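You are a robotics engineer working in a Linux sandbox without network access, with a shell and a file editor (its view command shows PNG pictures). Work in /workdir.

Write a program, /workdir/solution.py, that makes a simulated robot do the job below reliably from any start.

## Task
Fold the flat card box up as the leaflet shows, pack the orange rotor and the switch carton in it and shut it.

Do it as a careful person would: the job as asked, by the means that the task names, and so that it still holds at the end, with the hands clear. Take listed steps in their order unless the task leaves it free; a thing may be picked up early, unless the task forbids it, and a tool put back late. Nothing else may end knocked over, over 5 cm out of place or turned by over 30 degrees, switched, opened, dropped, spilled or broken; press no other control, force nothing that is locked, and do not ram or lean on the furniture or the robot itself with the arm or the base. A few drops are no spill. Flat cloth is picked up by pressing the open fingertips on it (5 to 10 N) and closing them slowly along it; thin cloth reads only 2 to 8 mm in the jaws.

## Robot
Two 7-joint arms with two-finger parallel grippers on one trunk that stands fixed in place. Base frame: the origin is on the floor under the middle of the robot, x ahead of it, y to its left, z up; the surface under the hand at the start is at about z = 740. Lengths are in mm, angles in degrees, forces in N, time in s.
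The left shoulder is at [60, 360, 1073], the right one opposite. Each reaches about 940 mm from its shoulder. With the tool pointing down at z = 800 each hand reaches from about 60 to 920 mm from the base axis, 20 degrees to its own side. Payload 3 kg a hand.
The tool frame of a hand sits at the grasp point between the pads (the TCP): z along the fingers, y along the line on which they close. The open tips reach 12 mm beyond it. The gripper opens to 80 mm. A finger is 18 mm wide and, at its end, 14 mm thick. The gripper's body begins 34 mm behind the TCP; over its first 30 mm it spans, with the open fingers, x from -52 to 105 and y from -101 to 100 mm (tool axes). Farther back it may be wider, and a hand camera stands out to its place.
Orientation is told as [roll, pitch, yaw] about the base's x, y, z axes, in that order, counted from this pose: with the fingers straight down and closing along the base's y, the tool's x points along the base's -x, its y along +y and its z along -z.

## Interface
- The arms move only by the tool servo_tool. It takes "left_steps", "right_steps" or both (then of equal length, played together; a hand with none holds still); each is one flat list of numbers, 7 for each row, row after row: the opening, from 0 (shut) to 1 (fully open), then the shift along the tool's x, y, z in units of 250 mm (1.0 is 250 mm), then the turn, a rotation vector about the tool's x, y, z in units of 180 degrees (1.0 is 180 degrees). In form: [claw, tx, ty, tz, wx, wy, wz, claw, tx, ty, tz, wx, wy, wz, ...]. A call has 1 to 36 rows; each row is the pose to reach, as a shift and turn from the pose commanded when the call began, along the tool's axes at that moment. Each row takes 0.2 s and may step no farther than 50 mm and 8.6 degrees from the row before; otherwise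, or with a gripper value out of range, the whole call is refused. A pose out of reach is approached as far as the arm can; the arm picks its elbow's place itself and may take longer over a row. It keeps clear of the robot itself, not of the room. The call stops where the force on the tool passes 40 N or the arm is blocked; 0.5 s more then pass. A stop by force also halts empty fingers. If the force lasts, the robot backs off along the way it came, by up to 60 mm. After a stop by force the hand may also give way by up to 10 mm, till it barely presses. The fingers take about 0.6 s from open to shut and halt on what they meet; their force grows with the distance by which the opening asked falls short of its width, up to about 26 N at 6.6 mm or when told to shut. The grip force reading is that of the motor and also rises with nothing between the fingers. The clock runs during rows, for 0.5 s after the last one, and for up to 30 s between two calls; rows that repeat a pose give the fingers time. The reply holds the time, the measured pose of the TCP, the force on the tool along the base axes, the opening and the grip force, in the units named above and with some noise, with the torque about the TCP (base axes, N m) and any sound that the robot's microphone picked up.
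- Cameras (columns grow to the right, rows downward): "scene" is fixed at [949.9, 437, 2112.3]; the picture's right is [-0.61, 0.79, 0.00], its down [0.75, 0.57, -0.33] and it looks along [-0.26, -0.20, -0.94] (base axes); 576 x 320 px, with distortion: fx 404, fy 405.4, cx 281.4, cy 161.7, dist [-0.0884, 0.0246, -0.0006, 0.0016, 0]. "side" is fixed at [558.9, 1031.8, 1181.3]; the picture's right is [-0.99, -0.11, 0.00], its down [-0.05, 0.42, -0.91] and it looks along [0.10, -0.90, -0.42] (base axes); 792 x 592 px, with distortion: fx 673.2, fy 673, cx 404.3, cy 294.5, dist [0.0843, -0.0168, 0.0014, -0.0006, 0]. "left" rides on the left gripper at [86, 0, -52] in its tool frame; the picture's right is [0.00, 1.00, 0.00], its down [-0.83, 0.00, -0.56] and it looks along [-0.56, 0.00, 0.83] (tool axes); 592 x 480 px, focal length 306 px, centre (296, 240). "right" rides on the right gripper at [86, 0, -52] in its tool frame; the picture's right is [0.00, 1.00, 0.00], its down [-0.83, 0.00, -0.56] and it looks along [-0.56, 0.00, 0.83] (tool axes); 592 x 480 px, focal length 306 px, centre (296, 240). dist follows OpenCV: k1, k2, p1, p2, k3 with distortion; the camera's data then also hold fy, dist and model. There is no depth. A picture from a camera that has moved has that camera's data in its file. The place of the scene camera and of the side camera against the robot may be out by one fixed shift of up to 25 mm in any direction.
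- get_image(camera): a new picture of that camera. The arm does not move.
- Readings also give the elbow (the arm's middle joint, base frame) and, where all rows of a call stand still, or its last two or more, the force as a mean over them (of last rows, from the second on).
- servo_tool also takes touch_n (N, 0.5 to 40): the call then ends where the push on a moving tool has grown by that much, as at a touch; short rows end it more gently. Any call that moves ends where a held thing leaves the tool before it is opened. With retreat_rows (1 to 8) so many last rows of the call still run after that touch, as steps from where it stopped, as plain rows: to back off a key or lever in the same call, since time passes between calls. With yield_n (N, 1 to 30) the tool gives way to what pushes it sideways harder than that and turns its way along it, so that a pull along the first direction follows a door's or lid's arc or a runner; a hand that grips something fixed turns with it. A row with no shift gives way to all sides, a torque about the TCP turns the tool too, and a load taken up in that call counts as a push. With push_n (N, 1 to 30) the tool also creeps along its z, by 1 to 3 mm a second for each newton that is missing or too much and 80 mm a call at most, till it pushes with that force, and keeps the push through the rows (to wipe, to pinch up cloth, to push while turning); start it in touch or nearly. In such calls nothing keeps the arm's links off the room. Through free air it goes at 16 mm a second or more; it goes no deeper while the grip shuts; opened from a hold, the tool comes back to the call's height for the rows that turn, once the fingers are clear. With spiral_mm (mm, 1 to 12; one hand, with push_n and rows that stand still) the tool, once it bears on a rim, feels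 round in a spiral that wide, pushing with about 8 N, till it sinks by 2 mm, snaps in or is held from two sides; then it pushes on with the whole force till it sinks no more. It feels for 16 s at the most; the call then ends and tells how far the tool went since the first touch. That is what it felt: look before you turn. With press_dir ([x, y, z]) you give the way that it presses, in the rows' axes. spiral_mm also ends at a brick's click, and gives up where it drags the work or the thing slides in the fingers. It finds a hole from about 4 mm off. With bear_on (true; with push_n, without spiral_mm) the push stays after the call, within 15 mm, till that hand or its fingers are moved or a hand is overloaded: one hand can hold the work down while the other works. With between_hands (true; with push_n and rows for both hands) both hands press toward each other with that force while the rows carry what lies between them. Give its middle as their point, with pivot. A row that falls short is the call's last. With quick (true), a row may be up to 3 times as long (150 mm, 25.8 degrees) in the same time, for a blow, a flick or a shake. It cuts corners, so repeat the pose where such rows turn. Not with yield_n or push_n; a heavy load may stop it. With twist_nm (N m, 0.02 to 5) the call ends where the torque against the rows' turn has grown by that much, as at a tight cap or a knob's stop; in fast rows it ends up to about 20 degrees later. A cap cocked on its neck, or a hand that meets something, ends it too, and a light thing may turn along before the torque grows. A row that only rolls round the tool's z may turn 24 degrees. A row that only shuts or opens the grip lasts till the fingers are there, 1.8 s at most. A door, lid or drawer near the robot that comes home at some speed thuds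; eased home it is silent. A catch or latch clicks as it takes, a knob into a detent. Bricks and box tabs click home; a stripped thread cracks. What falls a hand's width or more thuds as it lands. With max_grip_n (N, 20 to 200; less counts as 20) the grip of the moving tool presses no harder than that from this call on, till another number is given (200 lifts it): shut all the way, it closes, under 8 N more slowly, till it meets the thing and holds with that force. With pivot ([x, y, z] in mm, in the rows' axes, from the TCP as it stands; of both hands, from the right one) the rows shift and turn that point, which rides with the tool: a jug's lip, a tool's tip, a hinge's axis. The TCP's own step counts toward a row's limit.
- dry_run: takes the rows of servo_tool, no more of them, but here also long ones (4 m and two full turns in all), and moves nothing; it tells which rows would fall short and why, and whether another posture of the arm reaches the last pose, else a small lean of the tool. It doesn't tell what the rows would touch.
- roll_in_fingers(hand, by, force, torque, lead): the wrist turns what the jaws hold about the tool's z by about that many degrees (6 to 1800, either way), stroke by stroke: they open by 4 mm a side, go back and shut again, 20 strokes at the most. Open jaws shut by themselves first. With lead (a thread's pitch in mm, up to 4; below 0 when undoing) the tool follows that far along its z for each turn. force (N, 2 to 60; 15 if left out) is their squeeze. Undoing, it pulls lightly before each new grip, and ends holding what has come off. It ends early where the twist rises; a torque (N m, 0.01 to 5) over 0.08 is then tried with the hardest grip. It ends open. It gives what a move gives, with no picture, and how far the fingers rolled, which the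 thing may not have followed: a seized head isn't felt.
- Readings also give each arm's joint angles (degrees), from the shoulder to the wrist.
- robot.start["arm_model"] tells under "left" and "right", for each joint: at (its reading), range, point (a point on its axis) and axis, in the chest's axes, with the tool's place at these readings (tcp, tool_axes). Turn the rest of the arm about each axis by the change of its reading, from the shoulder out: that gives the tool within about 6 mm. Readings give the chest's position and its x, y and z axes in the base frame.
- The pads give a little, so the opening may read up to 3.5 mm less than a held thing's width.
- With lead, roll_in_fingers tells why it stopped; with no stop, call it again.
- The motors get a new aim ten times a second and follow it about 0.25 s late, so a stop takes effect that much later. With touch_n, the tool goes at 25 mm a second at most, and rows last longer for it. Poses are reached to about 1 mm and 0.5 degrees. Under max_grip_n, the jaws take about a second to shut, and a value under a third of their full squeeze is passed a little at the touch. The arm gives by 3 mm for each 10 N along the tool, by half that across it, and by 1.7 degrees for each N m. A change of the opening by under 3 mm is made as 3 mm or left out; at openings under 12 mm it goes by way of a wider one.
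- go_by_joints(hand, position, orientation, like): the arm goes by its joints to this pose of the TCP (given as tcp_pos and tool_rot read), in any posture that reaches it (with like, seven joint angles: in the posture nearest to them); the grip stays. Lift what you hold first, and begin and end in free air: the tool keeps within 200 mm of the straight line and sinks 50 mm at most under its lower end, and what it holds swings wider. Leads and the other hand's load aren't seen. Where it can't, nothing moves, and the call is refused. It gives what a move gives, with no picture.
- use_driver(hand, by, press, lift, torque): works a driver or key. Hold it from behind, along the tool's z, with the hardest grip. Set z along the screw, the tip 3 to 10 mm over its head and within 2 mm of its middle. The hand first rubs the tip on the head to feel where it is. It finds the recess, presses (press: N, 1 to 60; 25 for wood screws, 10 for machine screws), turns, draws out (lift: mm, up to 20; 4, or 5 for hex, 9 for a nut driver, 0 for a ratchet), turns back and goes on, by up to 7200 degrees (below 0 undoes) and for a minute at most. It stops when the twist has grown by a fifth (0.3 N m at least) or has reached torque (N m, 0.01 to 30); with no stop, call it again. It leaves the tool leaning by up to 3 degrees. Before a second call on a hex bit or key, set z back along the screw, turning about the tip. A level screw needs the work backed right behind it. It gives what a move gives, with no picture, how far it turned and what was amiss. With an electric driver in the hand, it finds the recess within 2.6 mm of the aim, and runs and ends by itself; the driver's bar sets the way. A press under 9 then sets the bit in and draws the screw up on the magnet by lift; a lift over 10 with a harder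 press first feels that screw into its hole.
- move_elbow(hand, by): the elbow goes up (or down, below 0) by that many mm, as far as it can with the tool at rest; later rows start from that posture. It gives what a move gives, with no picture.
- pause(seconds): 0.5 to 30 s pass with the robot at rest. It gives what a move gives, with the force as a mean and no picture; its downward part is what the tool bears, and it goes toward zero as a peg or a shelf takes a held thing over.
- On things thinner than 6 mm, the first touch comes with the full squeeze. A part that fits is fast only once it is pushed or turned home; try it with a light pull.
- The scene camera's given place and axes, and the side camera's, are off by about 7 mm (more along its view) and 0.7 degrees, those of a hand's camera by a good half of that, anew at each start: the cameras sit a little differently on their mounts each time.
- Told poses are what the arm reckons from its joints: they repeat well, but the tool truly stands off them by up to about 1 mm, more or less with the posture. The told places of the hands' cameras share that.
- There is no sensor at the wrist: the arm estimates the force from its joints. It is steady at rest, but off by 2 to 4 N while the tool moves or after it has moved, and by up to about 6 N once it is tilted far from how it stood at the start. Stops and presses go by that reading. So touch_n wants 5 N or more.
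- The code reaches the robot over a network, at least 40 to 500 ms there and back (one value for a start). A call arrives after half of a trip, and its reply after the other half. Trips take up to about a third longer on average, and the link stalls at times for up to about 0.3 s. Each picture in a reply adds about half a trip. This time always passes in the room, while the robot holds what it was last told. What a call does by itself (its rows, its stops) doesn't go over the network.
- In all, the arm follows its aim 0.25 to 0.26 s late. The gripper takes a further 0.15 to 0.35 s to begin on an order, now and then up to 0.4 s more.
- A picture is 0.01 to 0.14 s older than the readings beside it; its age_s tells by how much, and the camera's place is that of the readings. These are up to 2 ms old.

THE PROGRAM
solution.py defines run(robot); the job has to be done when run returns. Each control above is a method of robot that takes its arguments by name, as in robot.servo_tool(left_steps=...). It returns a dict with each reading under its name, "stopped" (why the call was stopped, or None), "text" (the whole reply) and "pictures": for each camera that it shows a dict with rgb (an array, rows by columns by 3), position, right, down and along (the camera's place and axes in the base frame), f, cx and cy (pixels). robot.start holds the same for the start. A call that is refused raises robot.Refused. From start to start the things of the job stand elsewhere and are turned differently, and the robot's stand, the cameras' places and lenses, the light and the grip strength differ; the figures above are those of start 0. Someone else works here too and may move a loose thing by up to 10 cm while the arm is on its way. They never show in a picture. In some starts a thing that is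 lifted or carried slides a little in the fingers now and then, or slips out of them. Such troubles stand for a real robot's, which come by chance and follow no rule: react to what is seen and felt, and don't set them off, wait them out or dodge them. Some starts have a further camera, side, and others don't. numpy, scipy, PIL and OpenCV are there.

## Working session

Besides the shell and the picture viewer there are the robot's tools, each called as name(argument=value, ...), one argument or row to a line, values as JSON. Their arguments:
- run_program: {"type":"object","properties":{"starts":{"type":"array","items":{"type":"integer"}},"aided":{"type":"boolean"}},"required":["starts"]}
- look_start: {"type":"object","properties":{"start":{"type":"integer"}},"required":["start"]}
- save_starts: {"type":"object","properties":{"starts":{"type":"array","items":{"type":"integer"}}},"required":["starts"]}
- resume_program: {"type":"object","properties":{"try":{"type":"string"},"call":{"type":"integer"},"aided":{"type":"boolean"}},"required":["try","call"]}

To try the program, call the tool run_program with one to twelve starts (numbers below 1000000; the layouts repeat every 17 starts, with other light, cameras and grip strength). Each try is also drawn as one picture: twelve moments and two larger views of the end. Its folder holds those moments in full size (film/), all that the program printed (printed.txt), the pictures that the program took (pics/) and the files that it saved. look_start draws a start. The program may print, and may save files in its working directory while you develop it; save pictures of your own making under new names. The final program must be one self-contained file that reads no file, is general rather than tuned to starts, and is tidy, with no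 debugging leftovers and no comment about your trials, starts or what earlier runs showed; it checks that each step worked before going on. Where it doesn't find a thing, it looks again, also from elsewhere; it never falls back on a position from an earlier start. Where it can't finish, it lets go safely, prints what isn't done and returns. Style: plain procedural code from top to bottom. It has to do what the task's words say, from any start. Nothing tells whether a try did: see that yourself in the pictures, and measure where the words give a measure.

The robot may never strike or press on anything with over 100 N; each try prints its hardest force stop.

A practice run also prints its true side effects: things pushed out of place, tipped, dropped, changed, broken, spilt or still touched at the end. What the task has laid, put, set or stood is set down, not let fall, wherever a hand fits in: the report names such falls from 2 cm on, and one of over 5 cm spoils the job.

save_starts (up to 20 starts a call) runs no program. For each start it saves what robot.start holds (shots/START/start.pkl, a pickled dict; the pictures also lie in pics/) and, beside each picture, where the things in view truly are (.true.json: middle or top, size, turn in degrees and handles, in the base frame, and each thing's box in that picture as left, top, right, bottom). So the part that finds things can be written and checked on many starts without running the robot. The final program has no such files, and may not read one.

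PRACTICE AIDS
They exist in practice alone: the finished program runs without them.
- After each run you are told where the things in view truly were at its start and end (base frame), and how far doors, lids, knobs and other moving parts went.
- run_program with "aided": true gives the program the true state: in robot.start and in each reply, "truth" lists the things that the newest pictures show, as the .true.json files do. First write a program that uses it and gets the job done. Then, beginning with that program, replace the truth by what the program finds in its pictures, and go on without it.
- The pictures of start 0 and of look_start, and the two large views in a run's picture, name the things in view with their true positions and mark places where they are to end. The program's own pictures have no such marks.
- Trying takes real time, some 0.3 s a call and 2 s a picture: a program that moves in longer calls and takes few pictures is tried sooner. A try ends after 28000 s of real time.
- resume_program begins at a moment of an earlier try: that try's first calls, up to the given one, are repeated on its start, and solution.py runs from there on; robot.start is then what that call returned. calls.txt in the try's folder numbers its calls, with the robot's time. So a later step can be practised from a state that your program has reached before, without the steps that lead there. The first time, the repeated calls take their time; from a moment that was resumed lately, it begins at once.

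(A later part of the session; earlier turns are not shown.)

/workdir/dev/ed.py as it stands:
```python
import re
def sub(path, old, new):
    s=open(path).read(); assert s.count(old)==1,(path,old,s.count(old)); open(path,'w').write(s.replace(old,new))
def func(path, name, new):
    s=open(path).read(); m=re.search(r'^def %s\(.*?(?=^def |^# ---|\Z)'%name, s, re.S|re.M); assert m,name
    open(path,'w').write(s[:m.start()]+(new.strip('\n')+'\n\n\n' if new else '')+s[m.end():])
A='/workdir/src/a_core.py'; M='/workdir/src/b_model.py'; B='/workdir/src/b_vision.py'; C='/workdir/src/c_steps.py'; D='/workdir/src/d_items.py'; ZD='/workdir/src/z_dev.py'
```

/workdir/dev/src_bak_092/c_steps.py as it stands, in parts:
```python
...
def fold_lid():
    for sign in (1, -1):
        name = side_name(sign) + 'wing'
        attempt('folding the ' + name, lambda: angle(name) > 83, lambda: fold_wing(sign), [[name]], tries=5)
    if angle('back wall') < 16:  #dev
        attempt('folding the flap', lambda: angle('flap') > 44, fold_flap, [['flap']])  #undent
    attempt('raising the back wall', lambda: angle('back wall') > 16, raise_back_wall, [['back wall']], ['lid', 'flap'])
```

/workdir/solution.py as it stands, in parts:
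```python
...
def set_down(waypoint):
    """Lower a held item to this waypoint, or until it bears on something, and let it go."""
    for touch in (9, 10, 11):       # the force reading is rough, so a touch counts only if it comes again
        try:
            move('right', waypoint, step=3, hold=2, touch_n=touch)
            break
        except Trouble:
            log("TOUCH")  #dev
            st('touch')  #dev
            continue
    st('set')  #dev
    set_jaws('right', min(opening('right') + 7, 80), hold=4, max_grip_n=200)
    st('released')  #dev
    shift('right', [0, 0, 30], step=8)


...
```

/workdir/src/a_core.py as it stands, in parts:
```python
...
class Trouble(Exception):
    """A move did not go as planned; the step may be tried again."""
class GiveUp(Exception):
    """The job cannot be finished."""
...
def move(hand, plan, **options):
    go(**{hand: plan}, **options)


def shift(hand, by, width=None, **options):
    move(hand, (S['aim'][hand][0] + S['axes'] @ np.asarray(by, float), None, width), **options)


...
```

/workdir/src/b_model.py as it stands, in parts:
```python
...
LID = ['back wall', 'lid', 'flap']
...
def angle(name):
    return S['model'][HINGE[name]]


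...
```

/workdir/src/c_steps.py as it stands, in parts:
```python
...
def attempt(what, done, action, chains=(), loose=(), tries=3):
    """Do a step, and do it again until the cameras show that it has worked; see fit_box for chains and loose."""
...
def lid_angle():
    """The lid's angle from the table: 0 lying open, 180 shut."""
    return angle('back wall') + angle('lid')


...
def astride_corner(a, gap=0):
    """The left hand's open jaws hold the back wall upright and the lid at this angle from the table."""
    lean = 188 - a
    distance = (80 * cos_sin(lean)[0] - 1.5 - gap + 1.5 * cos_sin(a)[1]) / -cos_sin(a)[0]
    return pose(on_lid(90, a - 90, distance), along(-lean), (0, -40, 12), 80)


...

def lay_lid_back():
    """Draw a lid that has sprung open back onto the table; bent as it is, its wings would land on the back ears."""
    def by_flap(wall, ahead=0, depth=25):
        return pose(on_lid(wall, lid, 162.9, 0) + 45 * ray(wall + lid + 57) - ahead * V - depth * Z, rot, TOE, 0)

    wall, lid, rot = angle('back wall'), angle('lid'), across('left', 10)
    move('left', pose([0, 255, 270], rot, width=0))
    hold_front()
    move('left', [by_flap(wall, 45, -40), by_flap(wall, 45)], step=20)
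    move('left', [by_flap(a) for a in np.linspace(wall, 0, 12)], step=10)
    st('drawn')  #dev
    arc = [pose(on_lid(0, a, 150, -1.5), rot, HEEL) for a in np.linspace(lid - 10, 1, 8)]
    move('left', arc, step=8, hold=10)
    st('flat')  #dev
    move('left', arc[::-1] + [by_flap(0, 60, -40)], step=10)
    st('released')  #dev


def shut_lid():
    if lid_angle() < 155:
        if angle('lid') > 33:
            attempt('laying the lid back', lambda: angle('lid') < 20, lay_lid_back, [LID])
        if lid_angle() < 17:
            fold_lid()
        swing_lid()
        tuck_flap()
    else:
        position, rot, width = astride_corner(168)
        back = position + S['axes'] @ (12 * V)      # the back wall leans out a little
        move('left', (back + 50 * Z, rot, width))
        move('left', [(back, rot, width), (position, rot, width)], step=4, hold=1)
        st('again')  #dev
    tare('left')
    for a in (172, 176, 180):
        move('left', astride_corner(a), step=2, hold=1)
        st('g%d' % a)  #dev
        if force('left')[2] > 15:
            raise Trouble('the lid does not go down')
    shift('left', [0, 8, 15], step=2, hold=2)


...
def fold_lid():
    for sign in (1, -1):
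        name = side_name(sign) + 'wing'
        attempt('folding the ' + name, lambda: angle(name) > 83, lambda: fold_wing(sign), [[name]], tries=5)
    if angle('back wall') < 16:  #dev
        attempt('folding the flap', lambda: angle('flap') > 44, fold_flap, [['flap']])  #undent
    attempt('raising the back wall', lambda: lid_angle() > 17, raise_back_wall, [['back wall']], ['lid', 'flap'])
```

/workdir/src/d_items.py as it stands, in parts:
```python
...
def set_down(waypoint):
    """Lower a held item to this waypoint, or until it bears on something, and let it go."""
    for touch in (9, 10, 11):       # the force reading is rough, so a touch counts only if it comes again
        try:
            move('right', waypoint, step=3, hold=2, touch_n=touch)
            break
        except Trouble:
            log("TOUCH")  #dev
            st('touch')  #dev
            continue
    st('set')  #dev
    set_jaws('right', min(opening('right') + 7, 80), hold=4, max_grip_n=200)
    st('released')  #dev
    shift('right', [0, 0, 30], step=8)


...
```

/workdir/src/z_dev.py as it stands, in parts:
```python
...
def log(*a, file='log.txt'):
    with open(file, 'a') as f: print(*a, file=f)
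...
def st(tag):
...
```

```bash
cd /workdir; sed -n 300,346p src/b_model.py; sed -n 1,45p src/b_vision.py; ls start0/pics pics | head -30
```

```text
    else:
        c, s = cos_sin(np.arange(0, 360, 20))
        chord = 15 * s * (1 + 0.45 * c)
        blade = np.c_[32 + 17.5 * c, 6 + 0.97 * chord, 6 + 0.24 * chord]
        faces = [np.c_[14 * c, 14 * s, 0 * c + z] for z in (0, 6, 12, 19)] + [blade @ turn(Z, a).T for a in (45, 135, 225, 315)]
    return [face @ turn(Z, spot[2]).T + (spot[0], spot[1], TABLE) for face in faces]


def spot_item(name, views):
    """The (x, y, yaw) of an item that shows whole in one of the views, or None."""
    model, found = S['model'], []
    for view in views:
        def score(spot):
            return overlap(view, name, model, item_faces(name, spot))

        _, _, stats, centres = cv2.connectedComponentsWithStats(np.uint8(view[name] > 0))
        for blob in 1 + np.argsort(-stats[1:, cv2.CC_STAT_AREA])[:3]:
            x, y, _ = unproject(view, centres[blob], 10)
            if stats[blob, cv2.CC_STAT_AREA] < 100 or not (300 < x < 1050 and abs(y) < 700):
                continue
            seed = max((np.array([x, y, yaw]) for yaw in range(0, 180, 15)), key=score)
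            spot = climb(score, seed, {0: 1, 1: 1, 2: 2}, (8, 4, 2, 1, 0.5))
            faces = item_faces(name, spot)
            area = max(overlap(view, 'clear', model, faces), stats[blob, cv2.CC_STAT_AREA])
            in_view = sample(view['clear'], project(view, model, np.vstack(faces))[None]).mean()
            if score(spot) > 0.35 * area and in_view > 0.7:
                found.append((score(spot), spot))
    return max(found, key=lambda entry: entry[0])[1] if found else None


def map_table(views):
    """Note where the table's near edge is, and how far each place on it is from an edge or an obstacle."""
    x, y = np.meshgrid(np.arange(200, 1100, 4), np.arange(-600, 700, 4), indexing='ij')
    points = np.dstack([x, y, 0 * x + TABLE])
    table = np.uint8(sum(sample(view['table'], project(view, S['model'], points)) for view in views) > 0.5)
    table = cv2.morphologyEx(table, cv2.MORPH_OPEN, np.ones((3, 3), np.uint8))
    _, parts, stats, _ = cv2.connectedComponentsWithStats(table)
    table = np.uint8((parts > 0) & (stats[parts, cv2.CC_STAT_AREA] > 1500))
    for face in box_faces(S['model']) + [face for name, spot in S['items'].items() for face in item_faces(name, spot)]:
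        cv2.fillPoly(table, [np.int32((face[:, 1::-1] - (-600, 200)) / 4)], 1)
    table = cv2.morphologyEx(table, cv2.MORPH_CLOSE, np.ones((9, 9), np.uint8))
    S['edge'] = 200 + 4 * np.median(table[:, 130:240].argmax(0))
    S['margins'] = 4 * cv2.distanceTransform(table, cv2.DIST_L2, 5)


def table_margin(spot):
    return S['margins'][int(spot[0] - 200) // 4, int(spot[1] + 600) // 4]

# ---------------------------------------------------------------- looking

def take_view(hand):
    picture = note(S['robot'].get_image(camera=hand))['pictures'][hand]
    dev_record(hand)  #dev
    return make_view(picture, hand)


def adopt(model):
    S['model'] = model
    set_box(*model[POSE])


def overviews():
    """Yield both hands' views of the table from high up, from one place after another."""
    for x, left, right in ((500, 260, -120), (600, 170, -260), (440, 380, -20)):
        go(**{hand: raised(hand, 290) for hand in HANDS})
        go(**{hand: place([x, y, TABLE + 310], turn(V, 10) @ DOWN, width=80) for hand, y in zip(HANDS, (left, right))}, hold=1)
        yield [take_view(hand) for hand in HANDS]


def leave_overview():
    x, y, _ = S['box']
    go(left=place([x - 40, max(y, 60) + 200, TABLE + 240], across('left')), right=place([520, -110, TABLE + 240], across('right')))


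def find_box():
    """Search the whole table for the box; returns the views that show it."""
    for views in overviews():
        model = search_box(views, S['model'])
        if box_shows(views, model):
            adopt(model)
            return views
    raise GiveUp('finding the box')


def search_item(name):
    """Search the whole table for an item."""
    for views in overviews():
        spot = spot_item(name, views)
        if spot is not None:
            return spot
    raise GiveUp('finding the ' + name)

pics:

start0/pics:
000_left.json
000_left.png
000_right.json
000_right.png
000_scene.json
000_scene.png
000_side.json
000_side.png
```

View /workdir/start0/pics/000_side.png

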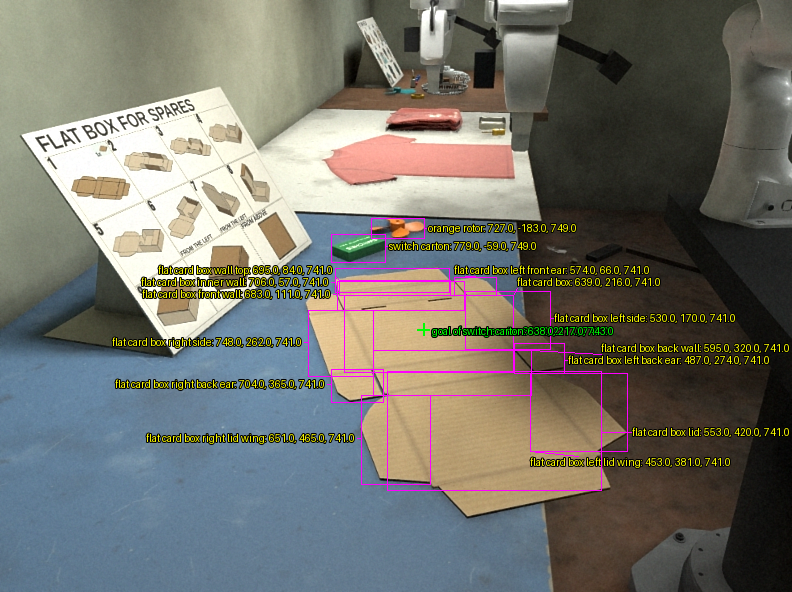

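```bash
cd /workdir; python3 - <<'E'
exec(open('dev/ed.py').read())
func(C,'lay_lid_back','')
sub(C,"""        if angle('lid') > 33:
            attempt('laying the lid back', lambda: angle('lid') < 20, lay_lid_back, [LID])
        if lid_angle() < 17:
            fold_lid()
""","""        if angle('lid') > 33 or angle('back wall') < 12:    # swung from there, its wings would land on the back ears
            raise GiveUp('shutting the lid, which has sprung open')
""")
sub(C,"lambda: lid_angle() > 17, raise_back_wall","lambda: angle('back wall') > 16, raise_back_wall")
sub(D,"""            log("TOUCH")  #dev
            st('touch')  #dev
            continue
""","""            log("TOUCH")  #dev
            st('touch')  #dev
            continue
""")
E
grep -h "raisibackwall\|packi" runs/092_*/log.txt | cut -c1-200; ls runs | tail -20; ls runs/092_start62
```

```text
raisibackwall #342 t=593 box 466 169 -0.1 bw=25 
packicarto #359 t=624 box 463 170 -0.4 
packirotor #380 t=658 box 463 170 -0.5 
raisibackwall #393 t=685 box 550 134 -0.5 bw=24 
packicarto #410 t=718 box 547 134 -1.0 
TROUBLE packing the rotor the rotor is not in the fingers
packirotor #430 t=748 box 547 134 -1.1 
packirotor #447 t=780 box 547 135 -1.0 
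raisibackwall #352 t=748 box 491 164 2.6 bw=25 
packicarto #369 t=785 box 489 164 2.2 
packirotor #388 t=825 box 489 164 2.1 
raisibackwall #329 t=584 box 474 180 2.3 bw=25 
packicarto #346 t=614 box 472 180 1.8 
packirotor #366 t=652 box 472 180 1.9 
raisibackwall #352 t=604 box 491 161 2.3 bw=23 flap=45 
packicarto #369 t=633 box 487 161 1.4 
packirotor #388 t=666 box 487 161 1.4 
raisibackwall #392 t=673 box 495 167 0.7 bw=25 
packicarto #410 t=706 box 493 168 0.5 
packirotor #430 t=741 box 493 167 0.4 
raisibackwall #403 t=658 box 599 92 0.6 bw=22 flap=44 
packicarto #420 t=684 box 596 92 0.1 
packirotor #439 t=715 box 596 92 0.1 
raisibackwall #333 t=674 box 476 182 0.1 bw=25 flap=47 
packicarto #350 t=709 box 474 182 -0.3 
packirotor #369 t=748 box 473 181 -0.4 
raisibackwall #373 t=622 box 549 147 0.2 bw=23 
packicarto #390 t=655 box 545 148 -0.5 
TROUBLE packing the rotor the rotor is not in the fingers
packirotor #424 t=701 box 545 148 -0.5 
packirotor #443 t=735 box 545 148 -0.5 
raisibackwall #375 t=713 box 496 170 0.0 bw=25 
packicarto #392 t=749 box 493 170 -0.4 
packirotor #411 t=787 box 493 170 -0.4 
087_start56
088_start52
089_start55
090_start55
091_start55
092_start62
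092_start63
092_start64
092_start65
092_start66
092_start67
092_start68
092_start69
092_start70
092_start72
093_start62
094_start62
095_start62
096_start62
097_start62
calls.txt
detail.txt
film
film.png
log.txt
pics
printed.txt
solution.py
states.txt
truth.jsonl
```

```bash
cd /workdir; python3 - <<'E'
import cv2,numpy as np
im=cv2.imread('start0/pics/000_side.png')
src=np.float32([[22,137],[220,87],[312,245],[175,352]])
dst=np.float32([[0,0],[1200,0],[1200,900],[0,900]])
M=cv2.getPerspectiveTransform(src,dst)
import glob
print(glob.glob('shots/*')[:30])
cv2.imwrite('dev/m.png',cv2.warpPerspective(im,M,(1200,900),flags=cv2.INTER_CUBIC))
E
ls shots/0 shots/0/pics
```

```text
['shots/3', 'shots/8', 'shots/5', 'shots/9', 'shots/2', 'shots/11', 'shots/13', 'shots/6', 'shots/14', 'shots/7', 'shots/0', 'shots/10', 'shots/15', 'shots/12', 'shots/16', 'shots/4', 'shots/1']
shots/0:
pics
start.pkl

shots/0/pics:
000_left.json
000_left.png
000_left.true.json
000_right.json
000_right.png
000_right.true.json
000_scene.json
000_scene.png
000_scene.true.json
000_side.json
000_side.png
000_side.true.json
```

View /workdir/dev/m.png

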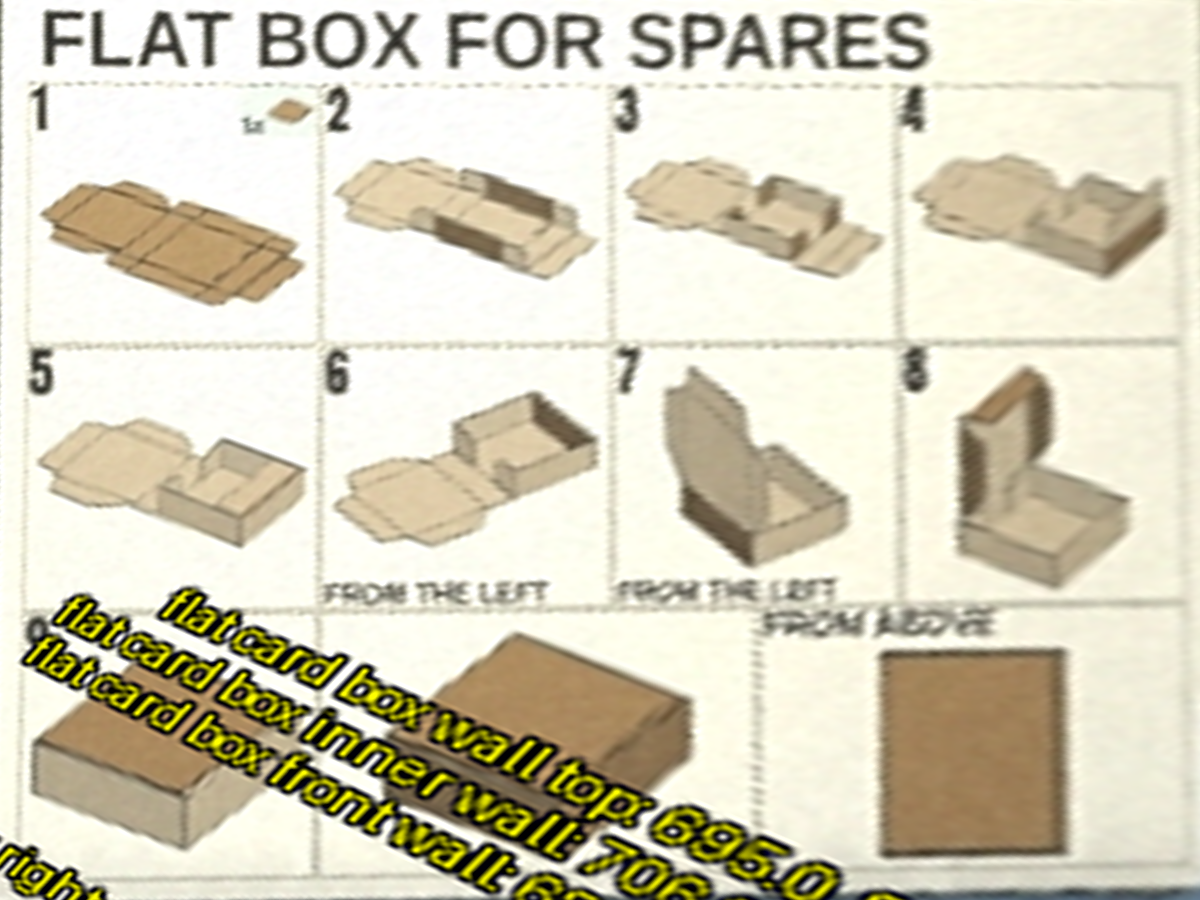

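```bash
cd /workdir; cat > src/extra.py <<'E'

_tuck = tuck_flap
def tuck_flap():
    _tuck()
    move('left', astride_corner(166), step=2, hold=1)
    shift('left', [0, 8, 15], step=2, hold=2)
    raise Trouble('test')
def pack(name): pass
E
./mk vision 092_start62:380; cat dev/R dev/RR dev/S; grep -n "" runs/092_start62/log.txt | tail -12 | cut -c1-150
```

```text
#!/bin/bash
# R try [from-line] [n]: detail of a resumed try, compact
cat /workdir/runs/$1/detail.txt | sed -E 's/ t=[0-9]+//; s/sw[-0-9\/]+ //; s/  */ /g' | tail -n +${2:-1} | head -${3:-50} | cut -c1-${4:-150}
#!/bin/bash
# right-hand only compact detail
/workdir/dev/R $1 ${2:-1} ${3:-50} 200 | grep -v '^home' | sed -E 's/L [-0-9. ]+F ([-0-9 ]+) w[0-9]+ /L(\1) /; s/#[0-9]+ //; s/gap[0-9]+ [a-z0-9-]+ //; s/stopped in //' | cut -c1-${4:-125}
#!/bin/bash
# S [run]: one summary per try: unusual lines and repeated stages
n=${1:-$(ls /workdir/runs | tail -1 | cut -c1-3)}
for d in /workdir/runs/${n}_*; do echo "# $(basename $d) $(head -1 $d/log.txt | cut -d' ' -f4-)"; awk 'NR>1{k=$1; if($0~/^(TROUBLE|GIVEUP|JOLT|TOUCH|   >>|refused)/ || (k==p && k!~/^(bring|inside|offaim)/) || k~/back$/ && k~/^bring/) {if(k==p) print last; print substr($0,1,130)} ; if(k!~/^(inside|offaim)/){p=k; last=substr($0,1,130)}} END{print last}' $d/log.txt | uniq | sed 's/  */ /g; s/ t=[0-9]*//'; done
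13:foldiandlockifrontwall #224 t=382 box 475 180 -0.8 Ns=90 Fs=89 fw=89 wt=91 iw=96 
14:sliditraywithireach #233 t=400 box 464 168 -0.1 iw=90 
15:foldifarwing #261 t=448 box 465 169 0.6 Fw=88 
16:foldinearwing #290 t=499 box 465 169 -0.2 Nw=88 
17:offaim right [-0.2  2.8  0.1]
18:foldiflap #325 t=560 box 465 169 -0.2 flap=55 
19:raisibackwall #342 t=593 box 466 169 -0.1 bw=25 
20:packicarto #359 t=624 box 463 170 -0.4 
21:inside carton -43 -19 89 [0. 0.]
22:packirotor #380 t=658 box 463 170 -0.5 
23:inside rotor 35 31 88 [0. 0.]
24:shuttlid #414 t=730 box 461 165 -0.5 bw=89 lid=90 flap=68 
```

resume_program(
  try="092_start62",
  call=380,
  aided=true,
)

```text
start 62: the program ran to its end; ended at 747 s after 43 calls; force stops 0; side effects: none; picture: runs/098_start62/film.png
truly, at the start (base frame, mm): flat card box middle [568.0, 65.0, 741.0], turned -2.0 degrees; orange rotor middle [636.0, -211.0, 749.0], turned -89.0 degrees; flat card box inside top [568.0, 67.0, 743.0], turned -2.0 degrees; switch carton middle [497.0, -232.0, 749.0], turned -21.0 degrees; flat card box back wall middle [572.0, 178.0, 741.0], turned to -0.0 degrees (shut 90.0, open 0.0); flat card box left back ear middle [454.0, 182.0, 741.0], turned to 0.0 degrees (shut 90.0, open 0.0); flat card box left side middle [449.0, 70.0, 741.0], turned to 0.0 degrees (shut 90.0, open 0.0); flat card box lid middle [576.0, 286.0, 741.0], turned to 0.0 degrees (shut 90.0, open 0.0); flat card box right back ear middle [690.0, 173.0, 741.0], turned to 0.0 degrees (shut 90.0, open 0.0); flat card box left lid wing middle [469.0, 294.0, 741.0], turned to 0.0 degrees (shut 90.0, open 0.0); flat card box right side middle [686.0, 60.0, 741.0], turned to 0.0 degrees (shut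 90.0, open 0.0); flat card box front wall middle [563.0, -48.0, 741.0], turned to -0.0 degrees (shut 90.0, open 0.0); flat card box left front ear middle [445.0, -43.0, 741.0], turned to -0.0 degrees (shut 90.0, open 0.0); flat card box right lid wing middle [684.0, 285.0, 741.0], turned to 0.0 degrees (shut 90.0, open 0.0); flat card box inner wall middle [561.0, -108.0, 741.0], turned to -0.0 degrees (shut 90.0, open 0.0); flat card box wall top middle [562.0, -78.0, 741.0], turned to -0.0 degrees (shut 90.0, open 0.0)
truly, at the end (base frame, mm): flat card box middle [464.0, 159.0, 741.0], turned -1.0 degrees; orange rotor middle [498.0, 187.0, 752.0], turned -46.0 degrees; flat card box inside top [464.0, 160.0, 743.0], turned -1.0 degrees; switch carton middle [422.0, 139.0, 752.0], turned 89.0 degrees; flat card box wall top middle [462.0, 75.0, 795.0], turned to 88.5 degrees (shut 90.0, open 0.0); flat card box lid flap middle [462.0, 83.0, 774.0], turned to 87.8 degrees (shut 90.0, open 0.0); flat card box front wall middle [462.0, 72.0, 768.0], turned to 89.5 degrees (shut 90.0, open 0.0); flat card box inner wall middle [462.0, 79.0, 769.0], turned to 90.8 degrees (shut 90.0, open 0.0); flat card box right front ear middle [525.0, 74.0, 768.0], turned to 89.6 degrees (shut 90.0, open 0.0); flat card box lid middle [464.0, 166.0, 795.0], turned to 91.8 degrees (shut 90.0, open 0.0); flat card box right lid wing middle [551.0, 160.0, 775.0], turned to 88.7 degrees (shut 90.0, open 0.0); flat card box left lid wing middle [376.0, 164.0, 775.0], turned to 88.4 degrees (shut 90.0, open 0.0); flat card box right side middle [555.0, 157.0, 768.0], turned to 89.2 degrees (shut 90.0, open 0.0); flat card box left side middle [372.0, 160.0, 768.0], turned to 89.2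 degrees (shut 90.0, open 0.0); flat card box back wall middle [465.0, 246.0, 768.0], turned to 87.7 degrees (shut 90.0, open 0.0); flat card box left back ear middle [403.0, 243.0, 768.0], turned to 89.4 degrees (shut 90.0, open 0.0)
truly, parts that move: flat card box back wall turns from 90 (shut) to 0 (open) degrees: -0 at the start, -0 to 90.5 on the way, 87.7 at the end; flat card box left back ear turns from 90 (shut) to 0 (open) degrees: 0 at the start, 0 to 90 on the way, 89.4 at the end; flat card box left side turns from 90 (shut) to 0 (open) degrees: 0 at the start, 0 to 89.2 on the way, 89.2 at the end; flat card box lid turns from 90 (shut) to 0 (open) degrees: 0 at the start, -0.7 to 91.8 on the way, 91.8 at the end; flat card box right back ear turns from 90 (shut) to 0 (open) degrees: 0 at the start, 0 to 90 on the way, 89.4 at the end; flat card box left lid wing turns from 90 (shut) to 0 (open) degrees: 0 at the start, 0 to 88.4 on the way, 88.4 at the end; flat card box right side turns from 90 (shut) to 0 (open) degrees: 0 at the start, 0 to 89.2 on the way, 89.2 at the end; flat card box front wall turns from 90 (shut) to 0 (open) degrees: -0 at the start, -0 to 90.3 on the way, 89.5 at the end
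shutting the lid: test
The box is folded, packed and shut.
```

```bash
cd /workdir; rm src/extra.py; python3 - <<'E'
exec(open('dev/ed.py').read())
sub(D,"""            move('right', waypoint, step=3, hold=2, touch_n=touch)
            break
        except Trouble:
            log("TOUCH")  #dev
            st('touch')  #dev
            continue
""","""            move('right', waypoint, step=3, hold=2, touch_n=touch)
        except Trouble:
            log("TOUCH")  #dev
            st('touch')  #dev
            continue
        break
""")
E
cp -r src dev/src_bak_099; ./mk vision final; cp solution.py dev/final_099.py; wc solution.py; python3 -m pyflakes solution.py 2>&1 | head; grep -n "dev\b\|log(\|st('" solution.py | head
```

```text
 1464  8574 63550 solution.py
python3.13: No module named pyflakes
372:        red, green, blue = cv2.split(np.log(cv2.GaussianBlur(picture['rgb'].astype(np.float32), (0, 0), blur) + 6))
384:    shade = np.maximum(np.log(200) - light - red, 0)    # card looks redder in the shade
```

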